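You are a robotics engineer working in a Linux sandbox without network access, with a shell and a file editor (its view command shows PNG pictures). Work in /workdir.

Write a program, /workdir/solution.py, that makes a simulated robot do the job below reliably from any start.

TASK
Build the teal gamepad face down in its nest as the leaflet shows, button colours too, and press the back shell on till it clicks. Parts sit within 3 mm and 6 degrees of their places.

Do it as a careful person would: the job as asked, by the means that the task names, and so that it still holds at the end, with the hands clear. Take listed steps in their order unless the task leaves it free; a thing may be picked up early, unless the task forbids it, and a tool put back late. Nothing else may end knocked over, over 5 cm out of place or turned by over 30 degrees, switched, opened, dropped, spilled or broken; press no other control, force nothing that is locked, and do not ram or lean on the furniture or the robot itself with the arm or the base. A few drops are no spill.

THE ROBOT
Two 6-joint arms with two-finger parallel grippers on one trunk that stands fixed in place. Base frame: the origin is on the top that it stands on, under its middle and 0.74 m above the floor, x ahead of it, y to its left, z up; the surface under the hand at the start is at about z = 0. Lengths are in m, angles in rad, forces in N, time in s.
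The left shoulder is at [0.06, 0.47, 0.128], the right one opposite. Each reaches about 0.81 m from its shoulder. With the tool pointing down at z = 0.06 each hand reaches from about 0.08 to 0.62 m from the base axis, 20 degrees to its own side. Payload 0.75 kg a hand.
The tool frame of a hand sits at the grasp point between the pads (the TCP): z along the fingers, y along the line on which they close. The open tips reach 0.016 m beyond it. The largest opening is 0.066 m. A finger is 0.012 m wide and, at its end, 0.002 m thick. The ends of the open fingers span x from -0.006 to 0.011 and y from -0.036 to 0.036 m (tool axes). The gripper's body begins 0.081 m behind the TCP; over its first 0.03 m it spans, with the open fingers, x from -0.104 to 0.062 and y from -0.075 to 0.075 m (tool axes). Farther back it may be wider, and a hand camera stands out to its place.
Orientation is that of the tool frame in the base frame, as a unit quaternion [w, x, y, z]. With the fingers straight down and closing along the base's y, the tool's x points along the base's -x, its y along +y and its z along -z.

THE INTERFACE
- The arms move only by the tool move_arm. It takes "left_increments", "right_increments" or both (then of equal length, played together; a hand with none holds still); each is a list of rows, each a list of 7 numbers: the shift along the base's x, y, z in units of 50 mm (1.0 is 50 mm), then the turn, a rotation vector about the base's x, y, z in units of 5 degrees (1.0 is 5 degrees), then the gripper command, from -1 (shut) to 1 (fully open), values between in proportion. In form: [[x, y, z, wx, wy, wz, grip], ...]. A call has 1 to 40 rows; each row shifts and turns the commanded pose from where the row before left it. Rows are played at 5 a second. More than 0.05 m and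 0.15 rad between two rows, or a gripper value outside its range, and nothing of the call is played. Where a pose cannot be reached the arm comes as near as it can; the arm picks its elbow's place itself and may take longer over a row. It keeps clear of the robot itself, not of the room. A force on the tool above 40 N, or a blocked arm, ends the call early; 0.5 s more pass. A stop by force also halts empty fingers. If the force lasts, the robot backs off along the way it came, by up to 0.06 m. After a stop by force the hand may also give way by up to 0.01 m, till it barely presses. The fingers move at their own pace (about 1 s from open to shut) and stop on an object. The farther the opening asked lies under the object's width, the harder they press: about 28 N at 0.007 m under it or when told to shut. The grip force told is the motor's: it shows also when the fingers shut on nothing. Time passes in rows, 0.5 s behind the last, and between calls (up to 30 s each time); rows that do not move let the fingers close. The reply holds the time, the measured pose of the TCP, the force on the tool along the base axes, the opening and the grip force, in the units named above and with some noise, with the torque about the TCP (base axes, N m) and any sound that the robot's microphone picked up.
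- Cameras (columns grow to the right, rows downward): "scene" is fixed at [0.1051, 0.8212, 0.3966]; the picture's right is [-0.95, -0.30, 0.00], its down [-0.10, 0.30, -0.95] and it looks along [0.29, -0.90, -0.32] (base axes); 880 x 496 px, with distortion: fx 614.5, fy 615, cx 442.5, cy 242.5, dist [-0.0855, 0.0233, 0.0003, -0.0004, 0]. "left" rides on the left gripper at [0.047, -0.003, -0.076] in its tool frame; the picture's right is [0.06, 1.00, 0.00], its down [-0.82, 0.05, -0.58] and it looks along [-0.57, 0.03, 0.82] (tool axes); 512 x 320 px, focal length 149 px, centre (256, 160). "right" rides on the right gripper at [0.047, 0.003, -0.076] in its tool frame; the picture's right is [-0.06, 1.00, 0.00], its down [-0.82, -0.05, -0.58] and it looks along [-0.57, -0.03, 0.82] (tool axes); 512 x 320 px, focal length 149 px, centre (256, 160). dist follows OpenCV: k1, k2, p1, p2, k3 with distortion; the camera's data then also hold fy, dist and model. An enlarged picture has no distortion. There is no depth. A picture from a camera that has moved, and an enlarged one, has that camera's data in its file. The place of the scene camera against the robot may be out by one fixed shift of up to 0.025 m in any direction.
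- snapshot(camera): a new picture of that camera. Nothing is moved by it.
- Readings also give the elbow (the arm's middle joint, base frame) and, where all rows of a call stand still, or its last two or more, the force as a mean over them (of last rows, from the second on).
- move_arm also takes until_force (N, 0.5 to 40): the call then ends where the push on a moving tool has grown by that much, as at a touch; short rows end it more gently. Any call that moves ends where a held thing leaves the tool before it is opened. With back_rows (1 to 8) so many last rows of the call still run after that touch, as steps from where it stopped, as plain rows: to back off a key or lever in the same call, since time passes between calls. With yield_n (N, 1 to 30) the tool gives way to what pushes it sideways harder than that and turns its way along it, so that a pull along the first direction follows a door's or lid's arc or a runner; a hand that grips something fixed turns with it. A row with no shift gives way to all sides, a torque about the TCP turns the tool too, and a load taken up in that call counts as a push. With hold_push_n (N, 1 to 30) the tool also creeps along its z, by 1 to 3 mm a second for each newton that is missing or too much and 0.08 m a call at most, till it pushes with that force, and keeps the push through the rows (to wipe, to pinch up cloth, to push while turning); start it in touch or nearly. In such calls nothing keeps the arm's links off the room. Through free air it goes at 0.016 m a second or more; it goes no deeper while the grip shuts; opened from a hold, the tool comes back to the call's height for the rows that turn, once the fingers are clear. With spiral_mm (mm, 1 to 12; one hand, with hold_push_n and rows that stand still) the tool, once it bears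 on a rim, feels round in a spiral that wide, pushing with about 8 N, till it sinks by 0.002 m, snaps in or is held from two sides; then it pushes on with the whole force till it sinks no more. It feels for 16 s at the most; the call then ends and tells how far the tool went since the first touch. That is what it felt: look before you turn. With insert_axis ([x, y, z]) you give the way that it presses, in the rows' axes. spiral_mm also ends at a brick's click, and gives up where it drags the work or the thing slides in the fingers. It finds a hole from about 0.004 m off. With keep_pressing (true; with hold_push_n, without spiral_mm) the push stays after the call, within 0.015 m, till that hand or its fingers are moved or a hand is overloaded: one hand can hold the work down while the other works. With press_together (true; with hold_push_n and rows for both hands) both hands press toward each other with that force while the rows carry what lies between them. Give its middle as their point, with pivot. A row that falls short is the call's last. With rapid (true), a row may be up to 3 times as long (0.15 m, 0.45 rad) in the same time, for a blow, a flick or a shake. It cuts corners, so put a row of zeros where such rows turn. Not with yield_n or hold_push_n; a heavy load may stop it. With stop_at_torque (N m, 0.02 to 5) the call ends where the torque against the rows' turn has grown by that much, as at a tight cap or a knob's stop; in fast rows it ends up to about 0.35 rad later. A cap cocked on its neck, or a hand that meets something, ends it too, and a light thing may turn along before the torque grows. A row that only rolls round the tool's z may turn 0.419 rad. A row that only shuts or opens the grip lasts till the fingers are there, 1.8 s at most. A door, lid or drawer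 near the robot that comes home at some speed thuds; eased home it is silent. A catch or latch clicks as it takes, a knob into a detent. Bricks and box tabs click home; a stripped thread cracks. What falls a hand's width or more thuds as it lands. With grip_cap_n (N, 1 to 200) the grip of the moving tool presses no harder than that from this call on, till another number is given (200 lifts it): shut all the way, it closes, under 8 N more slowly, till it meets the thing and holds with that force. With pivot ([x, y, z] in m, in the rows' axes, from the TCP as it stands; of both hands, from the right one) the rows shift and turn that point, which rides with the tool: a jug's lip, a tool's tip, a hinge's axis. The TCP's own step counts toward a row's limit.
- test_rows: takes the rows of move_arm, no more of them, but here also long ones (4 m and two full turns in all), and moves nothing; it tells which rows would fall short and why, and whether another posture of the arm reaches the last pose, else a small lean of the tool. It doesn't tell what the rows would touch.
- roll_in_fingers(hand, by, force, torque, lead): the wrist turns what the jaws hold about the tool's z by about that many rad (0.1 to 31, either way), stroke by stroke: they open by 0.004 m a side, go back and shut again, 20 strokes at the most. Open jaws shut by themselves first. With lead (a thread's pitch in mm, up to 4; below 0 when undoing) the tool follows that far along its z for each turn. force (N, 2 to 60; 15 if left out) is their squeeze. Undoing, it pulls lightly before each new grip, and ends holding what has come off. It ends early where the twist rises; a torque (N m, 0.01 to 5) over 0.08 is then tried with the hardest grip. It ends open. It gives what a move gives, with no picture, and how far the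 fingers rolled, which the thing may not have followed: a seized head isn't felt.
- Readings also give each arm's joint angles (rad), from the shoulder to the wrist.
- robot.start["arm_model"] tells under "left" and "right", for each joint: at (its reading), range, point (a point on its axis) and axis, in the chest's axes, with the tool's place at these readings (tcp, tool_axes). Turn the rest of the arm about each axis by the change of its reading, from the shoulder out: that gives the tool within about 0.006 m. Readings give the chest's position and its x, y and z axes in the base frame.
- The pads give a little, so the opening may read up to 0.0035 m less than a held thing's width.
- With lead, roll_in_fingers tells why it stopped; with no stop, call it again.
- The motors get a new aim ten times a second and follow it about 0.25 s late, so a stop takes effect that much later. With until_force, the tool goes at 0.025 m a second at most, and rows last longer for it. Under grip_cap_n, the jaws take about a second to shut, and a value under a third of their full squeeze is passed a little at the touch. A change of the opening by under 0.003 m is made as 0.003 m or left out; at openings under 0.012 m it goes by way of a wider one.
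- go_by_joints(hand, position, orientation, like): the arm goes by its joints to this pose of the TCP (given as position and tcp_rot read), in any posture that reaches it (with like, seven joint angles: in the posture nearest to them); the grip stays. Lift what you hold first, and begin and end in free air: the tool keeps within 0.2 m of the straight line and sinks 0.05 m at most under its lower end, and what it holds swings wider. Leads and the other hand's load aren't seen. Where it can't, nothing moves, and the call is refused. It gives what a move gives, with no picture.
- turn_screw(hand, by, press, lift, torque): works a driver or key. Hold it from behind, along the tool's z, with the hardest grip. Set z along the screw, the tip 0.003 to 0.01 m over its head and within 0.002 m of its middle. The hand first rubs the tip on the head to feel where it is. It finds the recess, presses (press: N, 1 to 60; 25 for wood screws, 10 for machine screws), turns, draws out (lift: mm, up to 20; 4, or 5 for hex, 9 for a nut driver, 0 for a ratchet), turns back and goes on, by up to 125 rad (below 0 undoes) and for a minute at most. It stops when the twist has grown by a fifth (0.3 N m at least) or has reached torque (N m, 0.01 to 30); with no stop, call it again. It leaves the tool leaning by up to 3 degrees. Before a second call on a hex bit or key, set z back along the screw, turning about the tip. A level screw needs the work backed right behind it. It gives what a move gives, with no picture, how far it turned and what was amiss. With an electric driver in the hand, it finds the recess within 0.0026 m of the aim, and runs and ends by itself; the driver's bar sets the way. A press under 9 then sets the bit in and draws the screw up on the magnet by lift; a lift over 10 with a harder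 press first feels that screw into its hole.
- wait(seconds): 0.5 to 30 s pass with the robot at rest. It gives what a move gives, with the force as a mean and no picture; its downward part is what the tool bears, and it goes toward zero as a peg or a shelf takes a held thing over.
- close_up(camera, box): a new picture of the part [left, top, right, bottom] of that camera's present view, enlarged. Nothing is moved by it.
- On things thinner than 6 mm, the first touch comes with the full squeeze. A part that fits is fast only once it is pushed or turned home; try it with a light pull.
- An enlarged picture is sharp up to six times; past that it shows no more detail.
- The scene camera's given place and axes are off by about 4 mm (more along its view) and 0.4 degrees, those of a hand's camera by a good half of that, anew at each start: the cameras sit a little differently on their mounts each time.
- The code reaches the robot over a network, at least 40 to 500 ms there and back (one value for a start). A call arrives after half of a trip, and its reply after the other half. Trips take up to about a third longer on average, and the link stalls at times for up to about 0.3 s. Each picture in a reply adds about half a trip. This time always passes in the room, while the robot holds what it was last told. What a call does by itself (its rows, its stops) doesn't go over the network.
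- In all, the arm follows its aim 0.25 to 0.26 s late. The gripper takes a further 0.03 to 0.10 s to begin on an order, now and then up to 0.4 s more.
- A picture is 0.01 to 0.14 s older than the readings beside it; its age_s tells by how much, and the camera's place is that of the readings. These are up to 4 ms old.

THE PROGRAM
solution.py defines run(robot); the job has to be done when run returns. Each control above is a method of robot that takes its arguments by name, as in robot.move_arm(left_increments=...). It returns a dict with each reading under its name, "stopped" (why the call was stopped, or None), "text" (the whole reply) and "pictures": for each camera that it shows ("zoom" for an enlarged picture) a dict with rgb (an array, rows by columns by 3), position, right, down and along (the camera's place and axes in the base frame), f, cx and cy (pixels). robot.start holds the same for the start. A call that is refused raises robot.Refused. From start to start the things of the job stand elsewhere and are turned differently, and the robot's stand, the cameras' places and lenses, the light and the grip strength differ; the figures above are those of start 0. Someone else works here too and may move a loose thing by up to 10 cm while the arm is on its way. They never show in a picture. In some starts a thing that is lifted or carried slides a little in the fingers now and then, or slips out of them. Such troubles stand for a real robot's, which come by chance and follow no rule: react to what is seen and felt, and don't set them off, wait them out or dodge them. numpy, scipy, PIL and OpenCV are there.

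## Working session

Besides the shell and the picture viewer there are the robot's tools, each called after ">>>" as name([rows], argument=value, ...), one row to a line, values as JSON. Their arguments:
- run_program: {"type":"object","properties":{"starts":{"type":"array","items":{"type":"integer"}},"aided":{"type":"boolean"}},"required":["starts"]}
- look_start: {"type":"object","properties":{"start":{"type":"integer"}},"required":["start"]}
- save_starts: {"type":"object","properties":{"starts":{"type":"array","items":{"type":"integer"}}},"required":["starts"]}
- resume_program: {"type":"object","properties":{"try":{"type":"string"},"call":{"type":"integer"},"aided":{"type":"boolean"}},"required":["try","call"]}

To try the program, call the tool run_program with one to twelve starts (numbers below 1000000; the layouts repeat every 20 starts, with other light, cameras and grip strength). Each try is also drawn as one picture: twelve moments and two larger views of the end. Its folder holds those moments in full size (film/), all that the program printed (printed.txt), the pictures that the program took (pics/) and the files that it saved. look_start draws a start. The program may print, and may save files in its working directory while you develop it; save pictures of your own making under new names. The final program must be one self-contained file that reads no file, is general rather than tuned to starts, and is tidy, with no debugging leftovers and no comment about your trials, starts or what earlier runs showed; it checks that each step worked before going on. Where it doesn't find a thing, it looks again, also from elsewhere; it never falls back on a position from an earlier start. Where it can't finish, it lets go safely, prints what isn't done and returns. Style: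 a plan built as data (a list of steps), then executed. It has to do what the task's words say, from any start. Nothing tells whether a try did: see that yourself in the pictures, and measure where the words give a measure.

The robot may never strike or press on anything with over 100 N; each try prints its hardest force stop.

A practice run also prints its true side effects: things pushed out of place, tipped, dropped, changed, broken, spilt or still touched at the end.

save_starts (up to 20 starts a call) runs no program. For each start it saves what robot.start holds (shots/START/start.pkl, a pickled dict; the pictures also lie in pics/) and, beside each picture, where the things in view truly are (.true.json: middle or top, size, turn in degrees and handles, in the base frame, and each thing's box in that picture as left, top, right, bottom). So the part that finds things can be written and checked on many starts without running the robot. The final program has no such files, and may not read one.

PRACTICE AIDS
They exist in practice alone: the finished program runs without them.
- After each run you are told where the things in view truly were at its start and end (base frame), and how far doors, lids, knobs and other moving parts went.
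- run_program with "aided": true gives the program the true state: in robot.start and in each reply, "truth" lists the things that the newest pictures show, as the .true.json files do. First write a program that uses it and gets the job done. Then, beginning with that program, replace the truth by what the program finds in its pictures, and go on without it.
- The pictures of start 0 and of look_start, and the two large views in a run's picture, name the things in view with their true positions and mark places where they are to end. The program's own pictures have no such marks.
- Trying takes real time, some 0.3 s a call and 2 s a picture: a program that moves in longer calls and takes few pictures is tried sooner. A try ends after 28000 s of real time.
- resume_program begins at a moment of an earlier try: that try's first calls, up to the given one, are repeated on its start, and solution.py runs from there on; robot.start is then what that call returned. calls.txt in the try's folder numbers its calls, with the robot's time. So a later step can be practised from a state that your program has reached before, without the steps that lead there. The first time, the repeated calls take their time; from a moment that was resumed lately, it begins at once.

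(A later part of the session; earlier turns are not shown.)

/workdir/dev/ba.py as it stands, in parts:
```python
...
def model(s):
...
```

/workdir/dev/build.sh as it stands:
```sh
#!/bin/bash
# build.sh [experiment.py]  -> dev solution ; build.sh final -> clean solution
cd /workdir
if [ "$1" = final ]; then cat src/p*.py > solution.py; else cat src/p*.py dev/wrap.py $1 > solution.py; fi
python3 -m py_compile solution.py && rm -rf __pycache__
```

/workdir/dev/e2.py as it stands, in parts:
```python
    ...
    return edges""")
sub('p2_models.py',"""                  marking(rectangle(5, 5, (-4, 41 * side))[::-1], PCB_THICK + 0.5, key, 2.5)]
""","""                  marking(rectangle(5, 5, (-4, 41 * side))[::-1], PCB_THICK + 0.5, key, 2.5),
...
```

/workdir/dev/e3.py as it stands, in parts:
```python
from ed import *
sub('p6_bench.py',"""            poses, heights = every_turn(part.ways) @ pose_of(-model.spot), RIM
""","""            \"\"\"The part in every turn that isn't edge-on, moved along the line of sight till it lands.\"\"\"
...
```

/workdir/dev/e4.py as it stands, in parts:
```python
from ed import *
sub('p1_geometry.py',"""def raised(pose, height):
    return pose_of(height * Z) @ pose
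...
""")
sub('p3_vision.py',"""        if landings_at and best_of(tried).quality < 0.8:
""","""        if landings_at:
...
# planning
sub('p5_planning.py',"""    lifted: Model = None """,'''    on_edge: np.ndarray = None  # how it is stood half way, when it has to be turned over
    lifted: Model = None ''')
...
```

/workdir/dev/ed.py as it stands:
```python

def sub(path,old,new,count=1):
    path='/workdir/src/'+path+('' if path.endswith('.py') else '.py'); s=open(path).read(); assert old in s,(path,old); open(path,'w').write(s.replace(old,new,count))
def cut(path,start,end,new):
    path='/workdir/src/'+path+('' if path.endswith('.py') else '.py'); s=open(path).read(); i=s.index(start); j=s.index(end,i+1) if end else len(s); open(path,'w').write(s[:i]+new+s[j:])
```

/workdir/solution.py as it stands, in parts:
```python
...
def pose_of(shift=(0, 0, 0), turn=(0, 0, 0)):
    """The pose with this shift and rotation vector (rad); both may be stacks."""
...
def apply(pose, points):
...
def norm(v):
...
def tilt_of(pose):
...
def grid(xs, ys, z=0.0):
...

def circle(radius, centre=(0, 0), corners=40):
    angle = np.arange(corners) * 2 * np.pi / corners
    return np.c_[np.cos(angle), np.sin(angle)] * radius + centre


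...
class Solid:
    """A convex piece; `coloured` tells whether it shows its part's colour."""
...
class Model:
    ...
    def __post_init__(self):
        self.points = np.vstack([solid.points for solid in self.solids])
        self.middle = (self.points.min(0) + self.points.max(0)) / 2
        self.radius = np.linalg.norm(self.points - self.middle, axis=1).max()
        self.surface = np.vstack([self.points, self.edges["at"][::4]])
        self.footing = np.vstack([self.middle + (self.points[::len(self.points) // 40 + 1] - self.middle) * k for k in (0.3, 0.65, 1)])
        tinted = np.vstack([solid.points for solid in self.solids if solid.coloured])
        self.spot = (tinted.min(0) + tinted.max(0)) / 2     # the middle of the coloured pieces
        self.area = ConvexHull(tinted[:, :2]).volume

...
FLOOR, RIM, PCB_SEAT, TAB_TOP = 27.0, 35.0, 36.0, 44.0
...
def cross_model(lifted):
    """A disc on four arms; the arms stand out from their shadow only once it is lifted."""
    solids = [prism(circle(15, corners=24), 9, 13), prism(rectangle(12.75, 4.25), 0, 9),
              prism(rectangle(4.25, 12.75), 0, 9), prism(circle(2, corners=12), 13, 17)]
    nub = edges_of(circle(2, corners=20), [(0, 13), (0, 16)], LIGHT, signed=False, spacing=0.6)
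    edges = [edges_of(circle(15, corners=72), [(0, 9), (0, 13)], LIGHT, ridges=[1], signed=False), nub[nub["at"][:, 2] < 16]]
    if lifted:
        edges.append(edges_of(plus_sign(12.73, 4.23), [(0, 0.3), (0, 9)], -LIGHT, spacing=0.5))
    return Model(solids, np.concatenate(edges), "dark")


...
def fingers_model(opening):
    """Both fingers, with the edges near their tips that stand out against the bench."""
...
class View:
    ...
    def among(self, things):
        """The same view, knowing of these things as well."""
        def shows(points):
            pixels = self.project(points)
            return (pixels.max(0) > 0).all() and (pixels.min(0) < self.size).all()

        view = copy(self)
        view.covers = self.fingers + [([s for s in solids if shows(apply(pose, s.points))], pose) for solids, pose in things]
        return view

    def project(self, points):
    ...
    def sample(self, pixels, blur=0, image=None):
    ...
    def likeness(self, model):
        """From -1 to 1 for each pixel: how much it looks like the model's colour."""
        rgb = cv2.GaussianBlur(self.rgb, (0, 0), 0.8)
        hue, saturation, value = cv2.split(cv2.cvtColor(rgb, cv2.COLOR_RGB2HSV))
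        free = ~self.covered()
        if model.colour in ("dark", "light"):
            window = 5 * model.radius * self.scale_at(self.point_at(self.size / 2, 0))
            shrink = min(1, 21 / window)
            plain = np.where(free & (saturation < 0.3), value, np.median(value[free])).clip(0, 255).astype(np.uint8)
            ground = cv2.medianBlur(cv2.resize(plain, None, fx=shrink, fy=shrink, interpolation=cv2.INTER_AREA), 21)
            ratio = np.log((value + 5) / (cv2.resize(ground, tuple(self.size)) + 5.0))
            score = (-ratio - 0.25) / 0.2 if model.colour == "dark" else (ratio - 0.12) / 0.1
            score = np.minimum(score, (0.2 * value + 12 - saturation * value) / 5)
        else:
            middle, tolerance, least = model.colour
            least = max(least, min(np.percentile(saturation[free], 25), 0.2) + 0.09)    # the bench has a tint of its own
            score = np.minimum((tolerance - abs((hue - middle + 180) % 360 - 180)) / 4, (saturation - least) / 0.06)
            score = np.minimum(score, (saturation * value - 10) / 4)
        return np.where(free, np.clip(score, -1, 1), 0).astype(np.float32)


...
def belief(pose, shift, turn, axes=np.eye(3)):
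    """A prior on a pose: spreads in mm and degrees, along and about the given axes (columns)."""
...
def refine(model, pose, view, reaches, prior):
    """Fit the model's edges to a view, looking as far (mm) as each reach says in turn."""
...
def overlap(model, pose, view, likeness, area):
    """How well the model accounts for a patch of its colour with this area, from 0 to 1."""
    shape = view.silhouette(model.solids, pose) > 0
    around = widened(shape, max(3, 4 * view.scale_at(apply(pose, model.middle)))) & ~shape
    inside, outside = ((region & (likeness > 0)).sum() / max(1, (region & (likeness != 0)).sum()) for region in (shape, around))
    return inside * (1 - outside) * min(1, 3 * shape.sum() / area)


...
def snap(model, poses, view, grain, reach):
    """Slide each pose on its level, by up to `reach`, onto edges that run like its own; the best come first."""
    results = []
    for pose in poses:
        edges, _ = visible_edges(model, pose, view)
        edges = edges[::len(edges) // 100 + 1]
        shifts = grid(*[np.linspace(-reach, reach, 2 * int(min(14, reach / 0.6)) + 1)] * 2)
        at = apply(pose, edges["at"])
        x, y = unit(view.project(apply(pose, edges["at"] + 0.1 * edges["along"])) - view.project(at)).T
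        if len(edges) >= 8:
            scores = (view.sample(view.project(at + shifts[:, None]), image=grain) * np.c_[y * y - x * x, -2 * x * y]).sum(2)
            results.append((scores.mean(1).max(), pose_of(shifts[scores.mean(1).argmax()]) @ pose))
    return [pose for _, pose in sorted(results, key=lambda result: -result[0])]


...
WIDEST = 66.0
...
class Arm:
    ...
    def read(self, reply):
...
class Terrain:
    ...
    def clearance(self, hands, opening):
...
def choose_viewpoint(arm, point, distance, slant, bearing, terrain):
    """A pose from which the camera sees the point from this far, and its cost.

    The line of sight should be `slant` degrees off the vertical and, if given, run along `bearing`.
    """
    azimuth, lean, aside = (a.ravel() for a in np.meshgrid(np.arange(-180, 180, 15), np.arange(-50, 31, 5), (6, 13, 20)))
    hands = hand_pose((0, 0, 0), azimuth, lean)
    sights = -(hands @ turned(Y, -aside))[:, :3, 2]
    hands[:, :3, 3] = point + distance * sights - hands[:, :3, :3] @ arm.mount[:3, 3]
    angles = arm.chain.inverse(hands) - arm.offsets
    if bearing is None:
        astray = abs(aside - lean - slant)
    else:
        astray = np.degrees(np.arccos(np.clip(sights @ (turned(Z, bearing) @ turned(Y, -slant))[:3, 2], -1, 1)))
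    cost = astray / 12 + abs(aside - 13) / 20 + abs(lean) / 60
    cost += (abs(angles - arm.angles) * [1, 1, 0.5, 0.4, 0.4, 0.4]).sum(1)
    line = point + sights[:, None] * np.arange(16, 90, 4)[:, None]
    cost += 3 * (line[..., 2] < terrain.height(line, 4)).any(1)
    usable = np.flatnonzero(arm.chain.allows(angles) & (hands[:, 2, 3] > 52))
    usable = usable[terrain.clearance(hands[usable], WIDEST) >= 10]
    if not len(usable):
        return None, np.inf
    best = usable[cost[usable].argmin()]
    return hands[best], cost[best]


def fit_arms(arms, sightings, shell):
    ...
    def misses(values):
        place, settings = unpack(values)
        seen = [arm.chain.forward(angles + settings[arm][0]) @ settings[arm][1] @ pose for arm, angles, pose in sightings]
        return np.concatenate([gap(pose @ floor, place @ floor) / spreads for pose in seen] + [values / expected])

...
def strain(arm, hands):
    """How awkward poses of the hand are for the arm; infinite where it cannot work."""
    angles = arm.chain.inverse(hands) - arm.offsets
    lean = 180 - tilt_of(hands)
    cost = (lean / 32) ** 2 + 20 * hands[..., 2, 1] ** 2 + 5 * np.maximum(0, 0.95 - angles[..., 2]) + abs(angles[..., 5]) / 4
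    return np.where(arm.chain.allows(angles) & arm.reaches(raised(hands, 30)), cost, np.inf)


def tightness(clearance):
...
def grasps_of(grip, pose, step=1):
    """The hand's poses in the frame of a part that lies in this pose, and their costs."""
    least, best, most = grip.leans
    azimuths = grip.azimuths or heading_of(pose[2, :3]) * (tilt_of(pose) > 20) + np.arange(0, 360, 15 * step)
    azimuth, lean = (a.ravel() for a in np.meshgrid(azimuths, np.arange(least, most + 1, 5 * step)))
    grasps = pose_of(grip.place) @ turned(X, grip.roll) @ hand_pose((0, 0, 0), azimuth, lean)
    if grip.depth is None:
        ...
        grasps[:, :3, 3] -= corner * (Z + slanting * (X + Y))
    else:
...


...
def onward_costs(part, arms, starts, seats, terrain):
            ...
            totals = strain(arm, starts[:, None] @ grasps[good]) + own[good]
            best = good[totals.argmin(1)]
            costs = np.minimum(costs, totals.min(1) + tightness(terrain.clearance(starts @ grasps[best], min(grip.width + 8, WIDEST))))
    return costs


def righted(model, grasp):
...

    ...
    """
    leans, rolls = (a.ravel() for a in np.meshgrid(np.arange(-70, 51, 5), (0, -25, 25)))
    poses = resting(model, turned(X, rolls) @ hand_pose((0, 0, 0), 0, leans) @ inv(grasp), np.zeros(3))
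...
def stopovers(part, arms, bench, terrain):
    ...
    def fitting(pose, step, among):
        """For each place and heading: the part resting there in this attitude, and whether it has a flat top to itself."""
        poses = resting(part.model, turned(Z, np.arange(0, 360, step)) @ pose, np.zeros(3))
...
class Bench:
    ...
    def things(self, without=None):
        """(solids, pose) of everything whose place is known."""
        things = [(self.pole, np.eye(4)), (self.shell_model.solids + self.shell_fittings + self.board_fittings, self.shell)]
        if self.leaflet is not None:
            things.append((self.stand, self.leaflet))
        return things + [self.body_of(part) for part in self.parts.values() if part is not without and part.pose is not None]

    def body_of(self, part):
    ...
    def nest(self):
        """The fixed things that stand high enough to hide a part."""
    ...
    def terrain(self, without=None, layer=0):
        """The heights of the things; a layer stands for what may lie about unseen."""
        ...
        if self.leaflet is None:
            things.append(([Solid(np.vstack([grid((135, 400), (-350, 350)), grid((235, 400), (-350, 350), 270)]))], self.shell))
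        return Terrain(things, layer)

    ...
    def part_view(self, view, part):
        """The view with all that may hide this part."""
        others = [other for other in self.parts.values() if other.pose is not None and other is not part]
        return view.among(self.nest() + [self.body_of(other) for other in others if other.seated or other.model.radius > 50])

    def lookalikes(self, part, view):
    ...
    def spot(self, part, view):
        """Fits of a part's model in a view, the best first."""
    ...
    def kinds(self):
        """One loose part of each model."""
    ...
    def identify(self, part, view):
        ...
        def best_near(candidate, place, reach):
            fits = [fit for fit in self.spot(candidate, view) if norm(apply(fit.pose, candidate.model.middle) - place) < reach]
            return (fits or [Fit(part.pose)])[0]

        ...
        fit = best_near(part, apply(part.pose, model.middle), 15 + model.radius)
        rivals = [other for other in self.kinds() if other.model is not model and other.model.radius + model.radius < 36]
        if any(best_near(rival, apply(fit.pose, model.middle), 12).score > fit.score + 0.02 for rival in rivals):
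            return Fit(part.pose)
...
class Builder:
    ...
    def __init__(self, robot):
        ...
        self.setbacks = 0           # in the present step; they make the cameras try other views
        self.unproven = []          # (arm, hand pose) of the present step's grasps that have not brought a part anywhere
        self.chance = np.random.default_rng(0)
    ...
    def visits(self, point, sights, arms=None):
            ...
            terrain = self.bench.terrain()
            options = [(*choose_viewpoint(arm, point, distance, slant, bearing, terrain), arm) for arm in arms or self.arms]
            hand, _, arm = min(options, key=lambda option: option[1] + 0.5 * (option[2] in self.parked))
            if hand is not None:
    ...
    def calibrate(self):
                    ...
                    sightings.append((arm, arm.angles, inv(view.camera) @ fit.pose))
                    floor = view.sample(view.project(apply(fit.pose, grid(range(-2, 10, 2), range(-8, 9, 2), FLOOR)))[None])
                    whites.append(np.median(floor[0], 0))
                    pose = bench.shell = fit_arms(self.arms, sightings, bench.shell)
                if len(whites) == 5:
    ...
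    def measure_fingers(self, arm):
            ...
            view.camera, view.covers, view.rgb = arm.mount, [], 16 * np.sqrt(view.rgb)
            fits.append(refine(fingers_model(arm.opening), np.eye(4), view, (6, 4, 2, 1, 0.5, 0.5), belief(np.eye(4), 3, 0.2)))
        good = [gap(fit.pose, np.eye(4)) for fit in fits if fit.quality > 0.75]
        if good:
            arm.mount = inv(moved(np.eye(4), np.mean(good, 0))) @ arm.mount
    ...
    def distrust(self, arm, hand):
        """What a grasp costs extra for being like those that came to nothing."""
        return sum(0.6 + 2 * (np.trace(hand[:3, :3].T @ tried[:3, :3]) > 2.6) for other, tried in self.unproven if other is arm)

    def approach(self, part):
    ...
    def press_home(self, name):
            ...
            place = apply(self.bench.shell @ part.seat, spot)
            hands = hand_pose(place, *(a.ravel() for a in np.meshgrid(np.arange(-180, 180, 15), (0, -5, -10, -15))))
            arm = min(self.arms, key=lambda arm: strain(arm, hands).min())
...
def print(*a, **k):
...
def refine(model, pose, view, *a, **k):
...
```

```bash
cd /workdir/dev; cat > e_tmp.py <<'E'
from ed import *
sub('p2_models',"""        self.footing = np.vstack([self.middle + (self.points[::len(self.points) // 40 + 1] - self.middle) * k for k in (0.3, 0.65, 1)])
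""","""        spokes = self.points[::len(self.points) // 40 + 1] - self.middle
        self.footing = np.vstack([self.middle + spokes * k for k in (0.3, 0.65, 1)])
""")
sub('p2_models',"""ridges=[1], signed=False), nub[nub["at"][:, 2] < 16]]""","""ridges=[1], signed=False),
             nub[nub["at"][:, 2] < 16]]""")
sub('p3_vision',"""if shows(apply(pose, s.points))], pose) for solids, pose in things]""","""if shows(apply(pose, s.points))], pose)
                                      for solids, pose in things]""")
sub('p3_vision',"""            least = max(least, min(np.percentile(saturation[free], 25), 0.2) + 0.09)    # the bench has a tint of its own
""","""            bench_tint = min(np.percentile(saturation[free], 25), 0.2)
            least = max(least, bench_tint + 0.09)
""")
sub('p3_vision',"""(region & (likeness != 0)).sum()) for region in (shape, around))""","""(region & (likeness != 0)).sum())
                       for region in (shape, around))""")
sub('p3_vision',"""            scores = (view.sample(view.project(at + shifts[:, None]), image=grain) * np.c_[y * y - x * x, -2 * x * y]).sum(2)
            results.append((scores.mean(1).max(), pose_of(shifts[scores.mean(1).argmax()]) @ pose))
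""","""            seen = view.sample(view.project(at + shifts[:, None]), image=grain)
            scores = (seen * np.c_[y * y - x * x, -2 * x * y]).sum(2).mean(1)
            results.append((scores.max(), pose_of(shifts[scores.argmax()]) @ pose))
""")
sub('p1_geometry',"""def circle(radius""","""def combinations(*values):
    \"\"\"Flat arrays that run through every combination of the values.\"\"\"
    return [array.ravel() for array in np.meshgrid(*values)]


def circle(radius""")
sub('p5_planning',"(a.ravel() for a in np.meshgrid(np.arange(-180, 180, 15), np.arange(-50, 31, 5), (6, 13, 20)))","combinations(np.arange(-180, 180, 15), np.arange(-50, 31, 5), (6, 13, 20))")
sub('p5_planning',"(a.ravel() for a in np.meshgrid(azimuths, np.arange(least, most + 1, 5 * step)))","combinations(azimuths, np.arange(least, most + 1, 5 * step))")
sub('p5_planning',"(a.ravel() for a in np.meshgrid(np.arange(-70, 51, 5), (0, -25, 25)))","combinations(np.arange(-70, 51, 5), (0, -25, 25))")
sub('p7_job',"*(a.ravel() for a in np.meshgrid(np.arange(-180, 180, 15), (0, -5, -10, -15))))","*combinations(np.arange(-180, 180, 15), (0, -5, -10, -15)))")
sub('p5_planning',"""@ settings[arm][1] @ pose for arm, angles, pose in sightings]""","""@ settings[arm][1] @ pose
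                for arm, angles, pose in sightings]""")
sub('p5_planning',"""    lean = 180 - tilt_of(hands)
    cost = (lean / 32) ** 2 + 20 * hands[..., 2, 1] ** 2 + 5 * np.maximum(0, 0.95 - angles[..., 2]) + abs(angles[..., 5]) / 4
""","""    lean, stretch = 180 - tilt_of(hands), np.maximum(0, 0.95 - angles[..., 2])
    cost = (lean / 32) ** 2 + 20 * hands[..., 2, 1] ** 2 + 5 * stretch + abs(angles[..., 5]) / 4
""")
sub('p5_planning',"""            best = good[totals.argmin(1)]
            costs = np.minimum(costs, totals.min(1) + tightness(terrain.clearance(starts @ grasps[best], min(grip.width + 8, WIDEST))))
""","""            clearance = terrain.clearance(starts @ grasps[good[totals.argmin(1)]], min(grip.width + 8, WIDEST))
            costs = np.minimum(costs, totals.min(1) + tightness(clearance))
""")
sub('p5_planning','''"""For each place and heading: the part resting there in this attitude, and whether it has a flat top to itself."""''','''"""For each place and heading: the part resting there like this, and whether it has a flat top to itself."""''')
sub('p6_bench',"""        things = [(self.pole, np.eye(4)), (self.shell_model.solids + self.shell_fittings + self.board_fittings, self.shell)]
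""","""        things = [(self.pole, np.eye(4)),
                  (self.shell_model.solids + self.shell_fittings + self.board_fittings, self.shell)]
""")
sub('p6_bench',"""        return things + [self.body_of(part) for part in self.parts.values() if part is not without and part.pose is not None]
""","""        return things + [self.body_of(part) for part in self.known_parts(without)]

    def known_parts(self, without=None):
        return [part for part in self.parts.values() if part is not without and part.pose is not None]
""")
sub('p6_bench',"""            things.append(([Solid(np.vstack([grid((135, 400), (-350, 350)), grid((235, 400), (-350, 350), 270)]))], self.shell))
""","""            leaflet_zone = Solid(np.vstack([grid((135, 400), (-350, 350)), grid((235, 400), (-350, 350), 270)]))
            things.append(([leaflet_zone], self.shell))
""")
sub('p6_bench',"""        others = [other for other in self.parts.values() if other.pose is not None and other is not part]
        return view.among(self.nest() + [self.body_of(other) for other in others if other.seated or other.model.radius > 50])
""","""        others = [other for other in self.known_parts(without=part) if other.seated or other.model.radius > 50]
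        return view.among(self.nest() + [self.body_of(other) for other in others])
""")
sub('p6_bench',"""for fit in self.spot(candidate, view) if norm(apply(fit.pose, candidate.model.middle) - place) < reach]""","""for fit in self.spot(candidate, view)
                    if norm(apply(fit.pose, candidate.model.middle) - place) < reach]""")
sub('p6_bench',"""for other in self.kinds() if other.model is not model and other.model.radius + model.radius < 36]""","""for other in self.kinds()
                  if other.model is not model and other.model.radius + model.radius < 36]""")
sub('p7_job',"# (arm, hand pose) of the present step's grasps that have not brought a part anywhere","# (arm, hand pose) of the present step's grasps that have come to nothing so far")
sub('p7_job',"""slant, bearing, terrain), arm) for arm in arms or self.arms]""","""slant, bearing, terrain), arm)
                       for arm in arms or self.arms]""")
sub('p7_job',"""                    floor = view.sample(view.project(apply(fit.pose, grid(range(-2, 10, 2), range(-8, 9, 2), FLOOR)))[None])
                    whites.append(np.median(floor[0], 0))
""","""                    floor = apply(fit.pose, grid(range(-2, 10, 2), range(-8, 9, 2), FLOOR))
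                    whites.append(np.median(view.sample(view.project(floor)[None])[0], 0))
""")
sub('p7_job',"""            fits.append(refine(fingers_model(arm.opening), np.eye(4), view, (6, 4, 2, 1, 0.5, 0.5), belief(np.eye(4), 3, 0.2)))
""","""            fits.append(refine(fingers_model(arm.opening), np.eye(4), view, (6, 4, 2, 1, 0.5, 0.5),
                               belief(np.eye(4), 3, 0.2)))
""")
sub('p7_job',"""tried[:3, :3]) > 2.6) for other, tried in self.unproven if other is arm)""","""tried[:3, :3]) > 2.6)
                   for other, tried in self.unproven if other is arm)""")
E
python3 e_tmp.py && cd .. && awk 'length>120{print FILENAME":"FNR":"$0}' src/*.py; dev/build.sh final; wc solution.py; grep -n "open(\|pickle\|truth\|import os\|start [0-9]\|debug\|TODO" solution.py; diff -r dev/src_040 src | grep -c '^[<>]'
python3 - <<'E'
import ast,re
s=open('/workdir/solution.py').read(); t=ast.parse(s)
names={}
for n in ast.walk(t):
    if isinstance(n,(ast.FunctionDef,ast.ClassDef)): names[n.name]=n.lineno
for n in t.body:
    if isinstance(n,ast.Assign):
        for x in ast.walk(n.targets[0]):
            if isinstance(x,ast.Name): names[x.id]=n.lineno
    if isinstance(n,(ast.Import,ast.ImportFrom)):
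        for a in n.names: names[a.asname or a.name]=n.lineno
for k,l in names.items():
    if len(re.findall(r'\b'+k+r'\b',s))<2: print('unused',k,l)
E
```

```text
  2274  14024 115578 solution.py
82
unused __post_init__ 217
```

>>> run_program(starts=[4120,5321,6402,7783,8844,9905,10266,11347,12428,13509], aided=false)

```text
start 4120: the program ran to its end; ended at 1189 s after 554 calls; force stops 0; side effects: none; picture: runs/041_start4120/film.png
truly, at the start (base frame, m): red pad button middle [0.391, -0.117, 0.013], turned 118.0 degrees; yellow pad button middle [0.496, 0.031, 0.007], turned 95.0 degrees; blue pad button middle [0.426, 0.038, 0.013], turned 29.0 degrees; green pad button middle [0.447, -0.016, 0.013], turned 86.0 degrees; direction cross middle [0.234, 0.289, 0.014], turned 38.0 degrees; contact pad middle [0.305, 0.24, 0.016], turned -90.0 degrees; contact pad middle [0.305, 0.3, 0.016], turned -90.0 degrees; main board middle [0.474, -0.123, 0.015], turned -69.0 degrees; flat battery middle [0.345, -0.165, 0.011], turned -90.0 degrees; upright rumble motor middle [0.413, -0.017, 0.017], turned -80.0 degrees; upright rumble motor middle [0.241, -0.096, 0.017], turned 29.0 degrees; teal back shell middle [0.416, 0.245, 0.015], turned -90.0 degrees; front shell middle [0.328, 0.05, 0.032], turned -90.0 degrees; grey work board middle [0.35, 0.05, 0.022], turned -90.0 degrees; teal gamepad leaflet middle [0.615, 0.05, 0.133], turned -90.0 degrees; blue jack plug middle [0.438, -0.376, 0.006], turned -90.0 degrees
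truly, at the end (base frame, m): red pad button middle [0.366, 0.096, 0.025], turned -146.0 degrees; blue pad button middle [0.34, 0.096, 0.025], turned 79.0 degrees; direction cross middle [0.353, 0.0, 0.026], turned 90.0 degrees; contact pad middle [0.353, 0.001, 0.033], turned -38.0 degrees; contact pad middle [0.353, 0.096, 0.033], turned -15.0 degrees; main board middle [0.348, 0.048, 0.026], turned -90.0 degrees; flat battery middle [0.343, 0.049, 0.042], turned -90.0 degrees; upright rumble motor middle [0.303, 0.113, 0.038], turned -89.0 degrees; upright rumble motor middle [0.303, -0.017, 0.038], turned -92.0 degrees; teal back shell middle [0.331, 0.048, 0.044], turned -90.0 degrees; blue patch lead middle [0.304, -0.478, 0.002]; yellow patch lead middle [0.329, -0.478, 0.002]; white patch lead middle [0.354, -0.478, 0.002]; red patch lead middle [0.381, -0.478, 0.002]; blue jack plug middle [0.438, -0.376, 0.006], turned -90.0 degrees; green patch lead middle [0.408, -0.478, 0.002]
The leaflet shows: {'far': 'red', 'left': 'yellow', 'near': 'blue', 'right': 'green'}
Trouble: neither hand can take the battery on from where it is.
The back shell has clicked home.

start 5321: the program ran to its end; ended at 987 s after 519 calls; force stops 0; side effects: none; picture: runs/041_start5321/film.png
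truly, at the start (base frame, m): red pad button middle [0.386, 0.026, 0.013], turned -133.0 degrees; yellow pad button middle [0.477, -0.152, 0.013], turned -13.0 degrees; blue pad button middle [0.393, -0.034, 0.013], turned 0.0 degrees; green pad button middle [0.379, -0.174, 0.013], turned -115.0 degrees; direction cross middle [0.235, 0.106, 0.014], turned 112.0 degrees; contact pad middle [0.305, 0.14, 0.016], turned -90.0 degrees; contact pad middle [0.305, 0.2, 0.016], turned -90.0 degrees; main board middle [0.43, -0.235, 0.022], turned -90.0 degrees; flat battery middle [0.345, -0.265, 0.011], turned -90.0 degrees; upright rumble motor middle [0.499, -0.003, 0.011], turned -94.0 degrees; upright rumble motor middle [0.209, -0.241, 0.011], turned 6.0 degrees; teal back shell middle [0.416, 0.145, 0.015], turned -90.0 degrees; front shell middle [0.328, -0.05, 0.032], turned -90.0 degrees; grey work board middle [0.35, -0.05, 0.022], turned -90.0 degrees; teal gamepad leaflet middle [0.614, 0.03, 0.133], turned -89.0 degrees; yellow cloth middle [0.299, 0.502, 0.023], its own corners [[0.297, 0.508, 0.001], [0.269, 0.407, 0.001], [0.282, 0.477, 0.06], [0.32, 0.62, 0.001]], 22% lying open
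truly, at the end (base frame, m): red pad button middle [0.366, 0.0, 0.025], turned -11.0 degrees; blue pad button middle [0.34, -0.001, 0.025], turned 42.0 degrees; green pad button middle [0.353, -0.013, 0.025], turned -22.0 degrees; direction cross middle [0.353, -0.097, 0.026], turned 90.0 degrees; contact pad middle [0.353, -0.096, 0.033], turned -147.0 degrees; contact pad middle [0.353, -0.001, 0.033], turned -36.0 degrees; main board middle [0.347, -0.049, 0.026], turned -90.0 degrees; flat battery middle [0.343, -0.049, 0.042], turned -90.0 degrees; teal back shell middle [0.331, -0.048, 0.044], turned -90.0 degrees; yellow cloth middle [0.299, 0.502, 0.023], its own corners [[0.297, 0.508, 0.001], [0.269, 0.407, 0.001], [0.282, 0.477, 0.06], [0.32, 0.62, 0.001]], 22% lying open; blue jack plug middle [0.438, -0.476, 0.006], turned -90.0 degrees; blue patch lead middle [0.304, -0.578, 0.002]; yellow patch lead middle [0.329, -0.578, 0.002]; white patch lead middle [0.354, -0.578, 0.002]; yellow jack plug middle [0.466, -0.494, 0.006], turned -90.0 degrees; red patch lead middle [0.381, -0.578, 0.002]
The leaflet shows: {'far': 'red', 'left': 'yellow', 'near': 'blue', 'right': 'green'}
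The back shell has clicked home.

start 6402: the program ran to its end; ended at 982 s after 548 calls; force stops 0; side effects: none; picture: runs/041_start6402/film.png
truly, at the start (base frame, m): red pad button middle [0.361, -0.175, 0.013], turned 95.0 degrees; yellow pad button middle [0.333, -0.237, 0.013], turned 2.0 degrees; blue pad button middle [0.449, -0.082, 0.007], turned 93.0 degrees; green pad button middle [0.36, -0.071, 0.013], turned 58.0 degrees; direction cross middle [0.218, 0.032, 0.014], turned -52.0 degrees; contact pad middle [0.255, 0.09, 0.016], turned -90.0 degrees; contact pad middle [0.255, 0.15, 0.016], turned -90.0 degrees; main board middle [0.38, -0.285, 0.022], turned -90.0 degrees; flat battery middle [0.314, -0.301, 0.011], turned -155.0 degrees; upright rumble motor middle [0.423, -0.147, 0.017], turned -12.0 degrees; upright rumble motor middle [0.162, -0.148, 0.014], turned -10.0 degrees; teal back shell middle [0.366, 0.095, 0.015], turned -90.0 degrees; front shell middle [0.278, -0.1, 0.032], turned -90.0 degrees; grey work board middle [0.3, -0.1, 0.022], turned -90.0 degrees; teal gamepad leaflet middle [0.571, -0.105, 0.133], turned -90.0 degrees; blue jack plug middle [0.388, -0.526, 0.006], turned -90.0 degrees
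truly, at the end (base frame, m): red pad button middle [0.316, -0.05, 0.025], turned 56.0 degrees; yellow pad button middle [0.303, -0.037, 0.025], turned 86.0 degrees; green pad button middle [0.304, -0.063, 0.025], turned 163.0 degrees; contact pad middle [0.303, -0.147, 0.033], turned -90.0 degrees; contact pad middle [0.304, -0.051, 0.033], turned -34.0 degrees; main board middle [0.297, -0.099, 0.026], turned -90.0 degrees; flat battery middle [0.292, -0.099, 0.042], turned -90.0 degrees; upright rumble motor middle [0.252, -0.033, 0.038], turned -89.0 degrees; teal back shell middle [0.281, -0.098, 0.044], turned -90.0 degrees; yellow cloth middle [0.249, 0.451, 0.023], its own corners [[0.248, 0.458, 0.001], [0.219, 0.357, 0.001], [0.232, 0.427, 0.06], [0.27, 0.569, 0.001]], 22% lying open; blue jack plug middle [0.388, -0.526, 0.006], turned -90.0 degrees; yellow jack plug middle [0.416, -0.544, 0.006], turned -90.0 degrees; white jack plug middle [0.444, -0.562, 0.006], turned -90.0 degrees; yellow patch lead middle [0.278, -0.628, 0.002]; blue patch lead middle [0.253, -0.628, 0.002]; white patch lead middle [0.304, -0.628, 0.002]
The leaflet shows: {'far': 'red', 'left': 'yellow', 'near': 'blue', 'right': 'green'}
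The back shell has clicked home.

start 7783: the program ran to its end; ended at 914 s after 481 calls; force stops 0; side effects: none; picture: runs/041_start7783/film.png
truly, at the start (base frame, m): red pad button middle [0.371, -0.19, 0.013], turned -31.0 degrees; yellow pad button middle [0.396, -0.13, 0.013], turned 25.0 degrees; blue pad button middle [0.459, 0.043, 0.013], turned 94.0 degrees; green pad button middle [0.49, -0.155, 0.007], turned 103.0 degrees; direction cross middle [0.237, 0.15, 0.014], turned 66.0 degrees; contact pad middle [0.305, 0.14, 0.016], turned -90.0 degrees; contact pad middle [0.305, 0.2, 0.016], turned -90.0 degrees; main board middle [0.43, -0.235, 0.022], turned -90.0 degrees; flat battery middle [0.362, -0.254, 0.011], turned 74.0 degrees; upright rumble motor middle [0.445, -0.142, 0.017], turned -80.0 degrees; upright rumble motor middle [0.254, -0.279, 0.017], turned -17.0 degrees; teal back shell middle [0.416, 0.145, 0.015], turned -90.0 degrees; front shell middle [0.328, -0.05, 0.032], turned -90.0 degrees; grey work board middle [0.35, -0.05, 0.022], turned -90.0 degrees; teal gamepad leaflet middle [0.617, -0.057, 0.133], turned -90.0 degrees
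truly, at the end (base frame, m): red pad button middle [0.367, 0.0, 0.025], turned -79.0 degrees; yellow pad button middle [0.354, 0.013, 0.025], turned 146.0 degrees; blue pad button middle [0.341, 0.0, 0.025], turned 144.0 degrees; direction cross middle [0.354, -0.096, 0.026], turned 0.0 degrees; contact pad middle [0.354, -0.096, 0.033], turned 180.0 degrees; contact pad middle [0.354, 0.0, 0.033], turned -37.0 degrees; main board middle [0.348, -0.048, 0.026], turned -90.0 degrees; flat battery middle [0.343, -0.048, 0.042], turned -90.0 degrees; upright rumble motor middle [0.303, 0.017, 0.038], turned -88.0 degrees; teal back shell middle [0.331, -0.048, 0.044], turned -90.0 degrees; yellow cloth middle [0.299, 0.502, 0.023], its own corners [[0.297, 0.508, 0.001], [0.269, 0.407, 0.001], [0.282, 0.477, 0.06], [0.32, 0.62, 0.001]], 22% lying open; blue jack plug middle [0.438, -0.476, 0.006], turned -90.0 degrees; blue patch lead middle [0.304, -0.578, 0.002]; yellow patch lead middle [0.329, -0.578, 0.002]; white patch lead middle [0.354, -0.578, 0.002]; yellow jack plug middle [0.466, -0.494, 0.006], turned -90.0 degrees
The leaflet shows: {'far': 'red', 'left': 'yellow', 'near': 'blue', 'right': 'green'}
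Trouble: the battery is no longer where it was.
The back shell has clicked home.

start 8844: the program ran to its end; ended at 905 s after 491 calls; force stops 0; side effects: none; picture: runs/041_start8844/film.png
truly, at the start (base frame, m): red pad button middle [0.342, 0.139, 0.013], turned 83.0 degrees; yellow pad button middle [0.492, -0.066, 0.007], turned -34.0 degrees; blue pad button middle [0.401, -0.04, 0.013], turned -52.0 degrees; green pad button middle [0.385, 0.078, 0.013], turned -118.0 degrees; direction cross middle [0.231, 0.21, 0.014], turned 124.0 degrees; contact pad middle [0.305, 0.19, 0.016], turned -90.0 degrees; contact pad middle [0.305, 0.25, 0.016], turned -90.0 degrees; main board middle [0.461, -0.19, 0.022], turned 83.0 degrees; flat battery middle [0.381, -0.196, 0.011], turned -108.0 degrees; upright rumble motor middle [0.385, -0.134, 0.017], turned -46.0 degrees; upright rumble motor middle [0.209, -0.179, 0.013], turned -28.0 degrees; teal back shell middle [0.416, 0.195, 0.015], turned -90.0 degrees; front shell middle [0.328, 0.0, 0.032], turned -90.0 degrees; grey work board middle [0.35, 0.0, 0.022], turned -90.0 degrees; teal gamepad leaflet middle [0.621, -0.005, 0.133], turned -91.0 degrees; blue jack plug middle [0.438, -0.426, 0.006], turned -90.0 degrees
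truly, at the end (base frame, m): red pad button middle [0.366, 0.05, 0.025], turned 124.0 degrees; blue pad button middle [0.34, 0.05, 0.025], turned -31.0 degrees; green pad button middle [0.353, 0.038, 0.025], turned 124.0 degrees; direction cross middle [0.353, -0.046, 0.026], turned 90.0 degrees; contact pad middle [0.352, -0.046, 0.033], turned -41.0 degrees; contact pad middle [0.353, 0.05, 0.033], turned -46.0 degrees; main board middle [0.347, 0.002, 0.026], turned -90.0 degrees; flat battery middle [0.342, 0.0, 0.044], turned -90.0 degrees; upright rumble motor middle [0.302, 0.067, 0.038], turned -91.0 degrees; teal back shell middle [0.331, 0.002, 0.044], turned -90.0 degrees; blue patch lead middle [0.304, -0.528, 0.002]; yellow patch lead middle [0.329, -0.528, 0.002]; yellow cloth middle [0.299, 0.552, 0.023], its own corners [[0.297, 0.558, 0.001], [0.269, 0.457, 0.001], [0.281, 0.527, 0.06], [0.32, 0.67, 0.001]], 22% lying open; white patch lead middle [0.354, -0.528, 0.002]; blue jack plug middle [0.438, -0.426, 0.006], turned -90.0 degrees; red patch lead middle [0.381, -0.528, 0.002]
The leaflet shows: {'far': 'red', 'left': 'yellow', 'near': 'blue', 'right': 'green'}
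The back shell has clicked home.

start 9905: the program ran to its end; ended at 1052 s after 535 calls; force stops 0; side effects: none; picture: runs/041_start9905/film.png
truly, at the start (base frame, m): red pad button middle [0.336, -0.232, 0.013], turned 152.0 degrees; yellow pad button middle [0.4, -0.113, 0.013], turned 50.0 degrees; blue pad button middle [0.475, -0.102, 0.013], turned -116.0 degrees; green pad button middle [0.358, -0.191, 0.013], turned -78.0 degrees; direction cross middle [0.235, 0.029, 0.014], turned -62.0 degrees; contact pad middle [0.305, 0.09, 0.016], turned -90.0 degrees; contact pad middle [0.305, 0.15, 0.016], turned -90.0 degrees; main board middle [0.43, -0.285, 0.022], turned -90.0 degrees; flat battery middle [0.356, -0.314, 0.011], turned -113.0 degrees; upright rumble motor middle [0.493, -0.236, 0.013], turned -134.0 degrees; upright rumble motor middle [0.238, -0.332, 0.017], turned -167.0 degrees; teal back shell middle [0.416, 0.095, 0.015], turned -90.0 degrees; front shell middle [0.328, -0.1, 0.032], turned -90.0 degrees; grey work board middle [0.35, -0.1, 0.022], turned -90.0 degrees; teal gamepad leaflet middle [0.622, -0.082, 0.133], turned -89.0 degrees; blue jack plug middle [0.438, -0.526, 0.006], turned -90.0 degrees
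truly, at the end (base frame, m): red pad button middle [0.367, -0.048, 0.025], turned 124.0 degrees; green pad button middle [0.354, -0.061, 0.025], turned -124.0 degrees; direction cross middle [0.354, -0.144, 0.026], turned 90.0 degrees; contact pad middle [0.353, -0.145, 0.033], turned -149.0 degrees; contact pad middle [0.354, -0.048, 0.033], turned -107.0 degrees; main board middle [0.348, -0.096, 0.026], turned -90.0 degrees; flat battery middle [0.343, -0.096, 0.042], turned -90.0 degrees; upright rumble motor middle [0.303, -0.161, 0.038], turned -89.0 degrees; teal back shell middle [0.332, -0.095, 0.044], turned -90.0 degrees; yellow cloth middle [0.299, 0.452, 0.023], its own corners [[0.297, 0.458, 0.001], [0.269, 0.357, 0.001], [0.282, 0.427, 0.06], [0.32, 0.57, 0.001]], 22% lying open; blue jack plug middle [0.438, -0.526, 0.006], turned -90.0 degrees; blue patch lead middle [0.304, -0.628, 0.002]; yellow patch lead middle [0.329, -0.628, 0.002]; yellow jack plug middle [0.466, -0.544, 0.006], turned -90.0 degrees; front shell middle [0.332, -0.095, 0.032], turned -90.0 degrees; white patch lead middle [0.354, -0.628, 0.002]
The leaflet shows: {'far': 'red', 'left': 'yellow', 'near': 'blue', 'right': 'green'}
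Trouble: the left motor has left the fingers.
The back shell has clicked home.

start 10266: the program ran to its end; ended at 1110 s after 578 calls; force stops 0; side effects: none; picture: runs/041_start10266/film.png
truly, at the start (base frame, m): red pad button middle [0.369, 0.036, 0.013], turned -77.0 degrees; yellow pad button middle [0.316, -0.091, 0.013], turned -153.0 degrees; blue pad button middle [0.419, 0.018, 0.013], turned 178.0 degrees; green pad button middle [0.36, 0.072, 0.013], turned -54.0 degrees; direction cross middle [0.189, 0.091, 0.014], turned -79.0 degrees; contact pad middle [0.255, 0.19, 0.016], turned -90.0 degrees; contact pad middle [0.255, 0.25, 0.016], turned -90.0 degrees; main board middle [0.38, -0.185, 0.022], turned -90.0 degrees; flat battery middle [0.295, -0.215, 0.011], turned -90.0 degrees; upright rumble motor middle [0.443, -0.179, 0.013], turned 29.0 degrees; upright rumble motor middle [0.141, -0.037, 0.011], turned -147.0 degrees; teal back shell middle [0.366, 0.195, 0.015], turned -90.0 degrees; front shell middle [0.278, 0.0, 0.032], turned -90.0 degrees; grey work board middle [0.3, 0.0, 0.022], turned -90.0 degrees; teal gamepad leaflet middle [0.565, 0.0, 0.133], turned -90.0 degrees; blue jack plug middle [0.388, -0.426, 0.006], turned -90.0 degrees
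truly, at the end (base frame, m): red pad button middle [0.316, 0.05, 0.025], turned -34.0 degrees; yellow pad button middle [0.303, 0.063, 0.025], turned 171.0 degrees; green pad button middle [0.303, 0.036, 0.025], turned -101.0 degrees; contact pad middle [0.303, -0.047, 0.033], turned -30.0 degrees; contact pad middle [0.303, 0.049, 0.033], turned -46.0 degrees; main board middle [0.297, 0.001, 0.026], turned -90.0 degrees; flat battery middle [0.293, 0.001, 0.042], turned -90.0 degrees; upright rumble motor middle [0.252, -0.063, 0.038], turned -92.0 degrees; teal back shell middle [0.281, 0.002, 0.044], turned -90.0 degrees; blue jack plug middle [0.388, -0.426, 0.006], turned -90.0 degrees; blue patch lead middle [0.253, -0.528, 0.002]; yellow patch lead middle [0.278, -0.528, 0.002]; yellow cloth middle [0.249, 0.551, 0.023], its own corners [[0.248, 0.558, 0.001], [0.219, 0.457, 0.001], [0.232, 0.527, 0.06], [0.27, 0.669, 0.001]], 22% lying open; white patch lead middle [0.304, -0.528, 0.002]; yellow jack plug middle [0.416, -0.444, 0.006], turned -90.0 degrees; red patch lead middle [0.331, -0.528, 0.002]
The leaflet shows: {'far': 'red', 'left': 'yellow', 'near': 'blue', 'right': 'green'}
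Trouble: the battery does not sit right.
The back shell has clicked home.

start 11347: the program ran to its end; ended at 1249 s after 653 calls; force stops 0; side effects: none; picture: runs/041_start11347/film.png
truly, at the start (base frame, m): red pad button middle [0.492, 0.068, 0.007], turned -128.0 degrees; yellow pad button middle [0.382, -0.228, 0.013], turned 131.0 degrees; blue pad button middle [0.5, -0.159, 0.006], turned -49.0 degrees; green pad button middle [0.397, -0.152, 0.013], turned 1.0 degrees; direction cross middle [0.358, 0.28, 0.008], turned -101.0 degrees; contact pad middle [0.305, 0.14, 0.016], turned -90.0 degrees; contact pad middle [0.305, 0.2, 0.016], turned -90.0 degrees; main board middle [0.43, -0.235, 0.022], turned -90.0 degrees; flat battery middle [0.468, -0.079, 0.011], turned -19.0 degrees; upright rumble motor middle [0.357, -0.161, 0.017], turned -104.0 degrees; upright rumble motor middle [0.175, -0.1, 0.011], turned 78.0 degrees; teal back shell middle [0.416, 0.145, 0.015], turned -90.0 degrees; front shell middle [0.328, -0.05, 0.032], turned -90.0 degrees; grey work board middle [0.35, -0.05, 0.022], turned -90.0 degrees; teal gamepad leaflet middle [0.615, -0.05, 0.133], turned -90.0 degrees; blue jack plug middle [0.438, -0.476, 0.006], turned -90.0 degrees
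truly, at the end (base frame, m): red pad button middle [0.366, 0.0, 0.025], turned -77.0 degrees; yellow pad button middle [0.354, 0.013, 0.025], turned -144.0 degrees; green pad button middle [0.353, -0.013, 0.025], turned 12.0 degrees; direction cross middle [0.353, -0.096, 0.026], turned -180.0 degrees; contact pad middle [0.353, -0.096, 0.033], turned -165.0 degrees; contact pad middle [0.353, 0.0, 0.033], turned -28.0 degrees; main board middle [0.347, -0.048, 0.026], turned -90.0 degrees; upright rumble motor middle [0.302, -0.113, 0.038], turned -90.0 degrees; teal back shell middle [0.331, -0.048, 0.044], turned -90.0 degrees; yellow cloth middle [0.299, 0.502, 0.023], its own corners [[0.297, 0.508, 0.001], [0.269, 0.407, 0.001], [0.282, 0.477, 0.06], [0.32, 0.62, 0.001]], 22% lying open; blue jack plug middle [0.438, -0.476, 0.006], turned -90.0 degrees; blue patch lead middle [0.304, -0.578, 0.002]; yellow patch lead middle [0.329, -0.578, 0.002]; white patch lead middle [0.354, -0.578, 0.002]; yellow jack plug middle [0.466, -0.494, 0.006], turned -90.0 degrees; red patch lead middle [0.381, -0.578, 0.002]
The leaflet shows: {'far': 'red', 'left': 'yellow', 'near': 'blue', 'right': 'green'}
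Trouble: the cross does not go into its place.
The back shell has clicked home.

start 12428: the program ran to its end; ended at 1090 s after 506 calls; force stops 0; side effects: none; picture: runs/041_start12428/film.png
truly, at the start (base frame, m): red pad button middle [0.409, -0.056, 0.013], turned 170.0 degrees; yellow pad button middle [0.373, 0.078, 0.013], turned 110.0 degrees; blue pad button middle [0.407, 0.007, 0.013], turned -83.0 degrees; green pad button middle [0.491, 0.167, 0.007], turned -16.0 degrees; direction cross middle [0.247, 0.091, 0.014], turned 101.0 degrees; contact pad middle [0.305, 0.19, 0.016], turned -90.0 degrees; contact pad middle [0.305, 0.25, 0.016], turned -90.0 degrees; main board middle [0.457, -0.164, 0.022], turned -58.0 degrees; flat battery middle [0.345, -0.215, 0.011], turned -90.0 degrees; upright rumble motor middle [0.454, -0.015, 0.017], turned 96.0 degrees; upright rumble motor middle [0.177, -0.038, 0.011], turned -99.0 degrees; teal back shell middle [0.416, 0.195, 0.015], turned -90.0 degrees; front shell middle [0.328, 0.0, 0.032], turned -90.0 degrees; grey work board middle [0.35, 0.0, 0.022], turned -90.0 degrees; teal gamepad leaflet middle [0.615, 0.0, 0.133], turned -90.0 degrees; yellow cloth middle [0.299, 0.552, 0.023], its own corners [[0.297, 0.558, 0.001], [0.269, 0.457, 0.001], [0.281, 0.527, 0.06], [0.32, 0.67, 0.001]], 22% lying open
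truly, at the end (base frame, m): red pad button middle [0.367, 0.051, 0.025], turned -157.0 degrees; yellow pad button middle [0.354, 0.064, 0.025], turned 124.0 degrees; blue pad button middle [0.341, 0.051, 0.025], turned -56.0 degrees; green pad button middle [0.354, 0.038, 0.025], turned 147.0 degrees; contact pad middle [0.353, -0.046, 0.033], turned -47.0 degrees; contact pad middle [0.354, 0.051, 0.033], turned -106.0 degrees; main board middle [0.348, 0.003, 0.026], turned -89.0 degrees; flat battery middle [0.343, 0.002, 0.042], turned -89.0 degrees; upright rumble motor middle [0.303, 0.068, 0.038], turned -91.0 degrees; teal back shell middle [0.331, 0.004, 0.044], turned -90.0 degrees; yellow cloth middle [0.299, 0.552, 0.023], its own corners [[0.297, 0.558, 0.001], [0.269, 0.457, 0.001], [0.281, 0.527, 0.06], [0.32, 0.67, 0.001]], 22% lying open; blue patch lead middle [0.304, -0.528, 0.002]; yellow patch lead middle [0.329, -0.528, 0.002]; blue jack plug middle [0.438, -0.426, 0.006], turned -90.0 degrees; white patch lead middle [0.354, -0.528, 0.002]; red patch lead middle [0.381, -0.528, 0.002]
The leaflet shows: {'far': 'red', 'left': 'yellow', 'near': 'blue', 'right': 'green'}
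The back shell has clicked home.

start 13509: the program ran to its end; ended at 1153 s after 609 calls; force stops 0; side effects: none; picture: runs/041_start13509/film.png
truly, at the start (base frame, m): red pad button middle [0.472, 0.043, 0.013], turned -84.0 degrees; yellow pad button middle [0.424, -0.003, 0.013], turned -162.0 degrees; blue pad button middle [0.419, -0.229, 0.013], turned 128.0 degrees; green pad button middle [0.405, 0.033, 0.013], turned -166.0 degrees; direction cross middle [0.233, -0.025, 0.014], turned 58.0 degrees; contact pad middle [0.305, 0.14, 0.016], turned -90.0 degrees; contact pad middle [0.305, 0.2, 0.016], turned -90.0 degrees; main board middle [0.496, -0.25, 0.013], turned -98.0 degrees; flat battery middle [0.367, -0.237, 0.011], turned -15.0 degrees; upright rumble motor middle [0.345, -0.185, 0.017], turned -90.0 degrees; upright rumble motor middle [0.242, -0.265, 0.017], turned 155.0 degrees; teal back shell middle [0.416, 0.145, 0.015], turned -90.0 degrees; front shell middle [0.328, -0.05, 0.032], turned -90.0 degrees; grey work board middle [0.35, -0.05, 0.022], turned -90.0 degrees; teal gamepad leaflet middle [0.619, 0.05, 0.133], turned -89.0 degrees; yellow cloth middle [0.299, 0.502, 0.023], its own corners [[0.297, 0.508, 0.001], [0.269, 0.407, 0.001], [0.282, 0.477, 0.06], [0.32, 0.62, 0.001]], 22% lying open
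truly, at the end (base frame, m): red pad button middle [0.367, 0.001, 0.025], turned -34.0 degrees; blue pad button middle [0.341, 0.001, 0.025], turned 124.0 degrees; green pad button middle [0.354, -0.012, 0.025], turned -123.0 degrees; direction cross middle [0.354, -0.095, 0.026], turned -90.0 degrees; contact pad middle [0.353, -0.095, 0.033], turned -180.0 degrees; contact pad middle [0.354, 0.001, 0.033], turned -111.0 degrees; main board middle [0.348, -0.047, 0.026], turned -89.0 degrees; flat battery middle [0.343, -0.048, 0.042], turned -89.0 degrees; upright rumble motor middle [0.303, 0.018, 0.038], turned -90.0 degrees; upright rumble motor middle [0.303, -0.112, 0.038], turned -89.0 degrees; teal back shell middle [0.331, -0.047, 0.044], turned -90.0 degrees; yellow cloth middle [0.299, 0.502, 0.023], its own corners [[0.297, 0.508, 0.001], [0.269, 0.407, 0.001], [0.282, 0.477, 0.06], [0.32, 0.62, 0.001]], 22% lying open; blue jack plug middle [0.438, -0.476, 0.006], turned -90.0 degrees; blue patch lead middle [0.304, -0.578, 0.002]; yellow patch lead middle [0.329, -0.578, 0.002]; white patch lead middle [0.354, -0.578, 0.002]
The leaflet shows: {'far': 'red', 'left': 'yellow', 'near': 'blue', 'right': 'green'}
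Trouble: the cross does not go into its place.
The back shell has clicked home.
```

```bash
cd /workdir/runs/041_start8844; ls; ls pics | tail -30; tail -110 calls.txt | cut -c1-200
```

```text
calls.txt
film
film.png
pics
printed.txt
solution.py
423_zoom.json
423_zoom.png
426_zoom.json
426_zoom.png
441_zoom.json
441_zoom.png
442_zoom.json
442_zoom.png
444_zoom.json
444_zoom.png
447_zoom.json
447_zoom.png
458_zoom.json
458_zoom.png
460_zoom.json
460_zoom.png
475_zoom.json
475_zoom.png
476_zoom.json
476_zoom.png
479_zoom.json
479_zoom.png
482_zoom.json
482_zoom.png
493_zoom.json
493_zoom.png
496_zoom.json
496_zoom.png
513_zoom.json
513_zoom.png
382 732.0 s move_arm
383 733.4 s move_arm
384 733.5 s close_up
385 736.0 s move_arm
386 737.6 s move_arm
387 737.7 s close_up
388 739.4 s move_arm
389 740.8 s move_arm
390 741.9 s move_arm
391 742.9 s move_arm
392 744.3 s move_arm
393 745.7 s move_arm
394 746.7 s move_arm
395 747.7 s move_arm
396 748.7 s move_arm
397 749.7 s move_arm
398 750.9 s move_arm
399 753.0 s move_arm
400 755.9 s move_arm
401 756.0 s close_up
402 756.5 s close_up
403 771.1 s move_arm
404 771.2 s close_up
405 775.7 s move_arm
406 777.5 s move_arm
407 777.6 s close_up
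408 779.3 s move_arm
409 780.5 s move_arm
410 781.6 s move_arm
411 782.6 s move_arm
412 783.8 s move_arm
413 784.8 s move_arm
414 786.8 s move_arm
415 788.7 s move_arm
416 792.8 s move_arm
417 792.9 s close_up
418 794.6 s move_arm
419 794.7 s close_up
420 796.7 s move_arm
421 797.9 s move_arm
422 799.1 s move_arm
423 800.5 s move_arm
424 801.5 s move_arm
425 802.5 s move_arm
426 803.6 s move_arm
427 804.6 s move_arm
428 805.6 s move_arm
429 806.6 s move_arm
430 807.6 s move_arm
431 808.8 s move_arm
432 810.8 s move_arm
433 813.3 s move_arm
434 813.4 s close_up
435 813.9 s close_up
436 818.7 s move_arm
437 821.7 s move_arm
438 821.8 s close_up
439 826.2 s move_arm
440 827.4 s move_arm
441 827.5 s close_up
442 829.3 s move_arm
443 830.5 s move_arm
444 831.5 s move_arm
445 832.5 s move_arm
446 834.2 s move_arm
447 835.2 s move_arm
448 837.2 s move_arm
449 839.2 s move_arm
450 843.2 s move_arm
451 843.3 s close_up
452 845.7 s move_arm
453 846.7 s move_arm
454 846.8 s close_up
455 848.5 s move_arm
456 849.6 s move_arm
457 850.6 s move_arm
458 851.6 s move_arm
459 852.6 s move_arm
460 853.6 s move_arm
461 854.6 s move_arm
462 855.6 s move_arm
463 856.6 s move_arm
464 857.7 s move_arm
465 858.7 s move_arm
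466 859.7 s move_arm
467 860.7 s move_arm
468 861.9 s move_arm
469 864.3 s move_arm
470 867.4 s move_arm
471 867.5 s close_up
472 876.3 s move_arm
473 880.5 s move_arm
474 881.5 s move_arm
475 883.3 s move_arm
476 884.3 s move_arm
477 885.3 s move_arm
478 886.7 s move_arm
479 887.8 s move_arm
480 888.8 s move_arm
481 889.8 s move_arm
482 890.8 s move_arm
483 891.8 s move_arm
484 892.8 s move_arm
485 893.8 s move_arm
486 894.8 s move_arm
487 895.8 s move_arm
488 896.9 s move_arm
489 898.9 s move_arm
490 901.3 s move_arm
491 905.1 s move_arm
```

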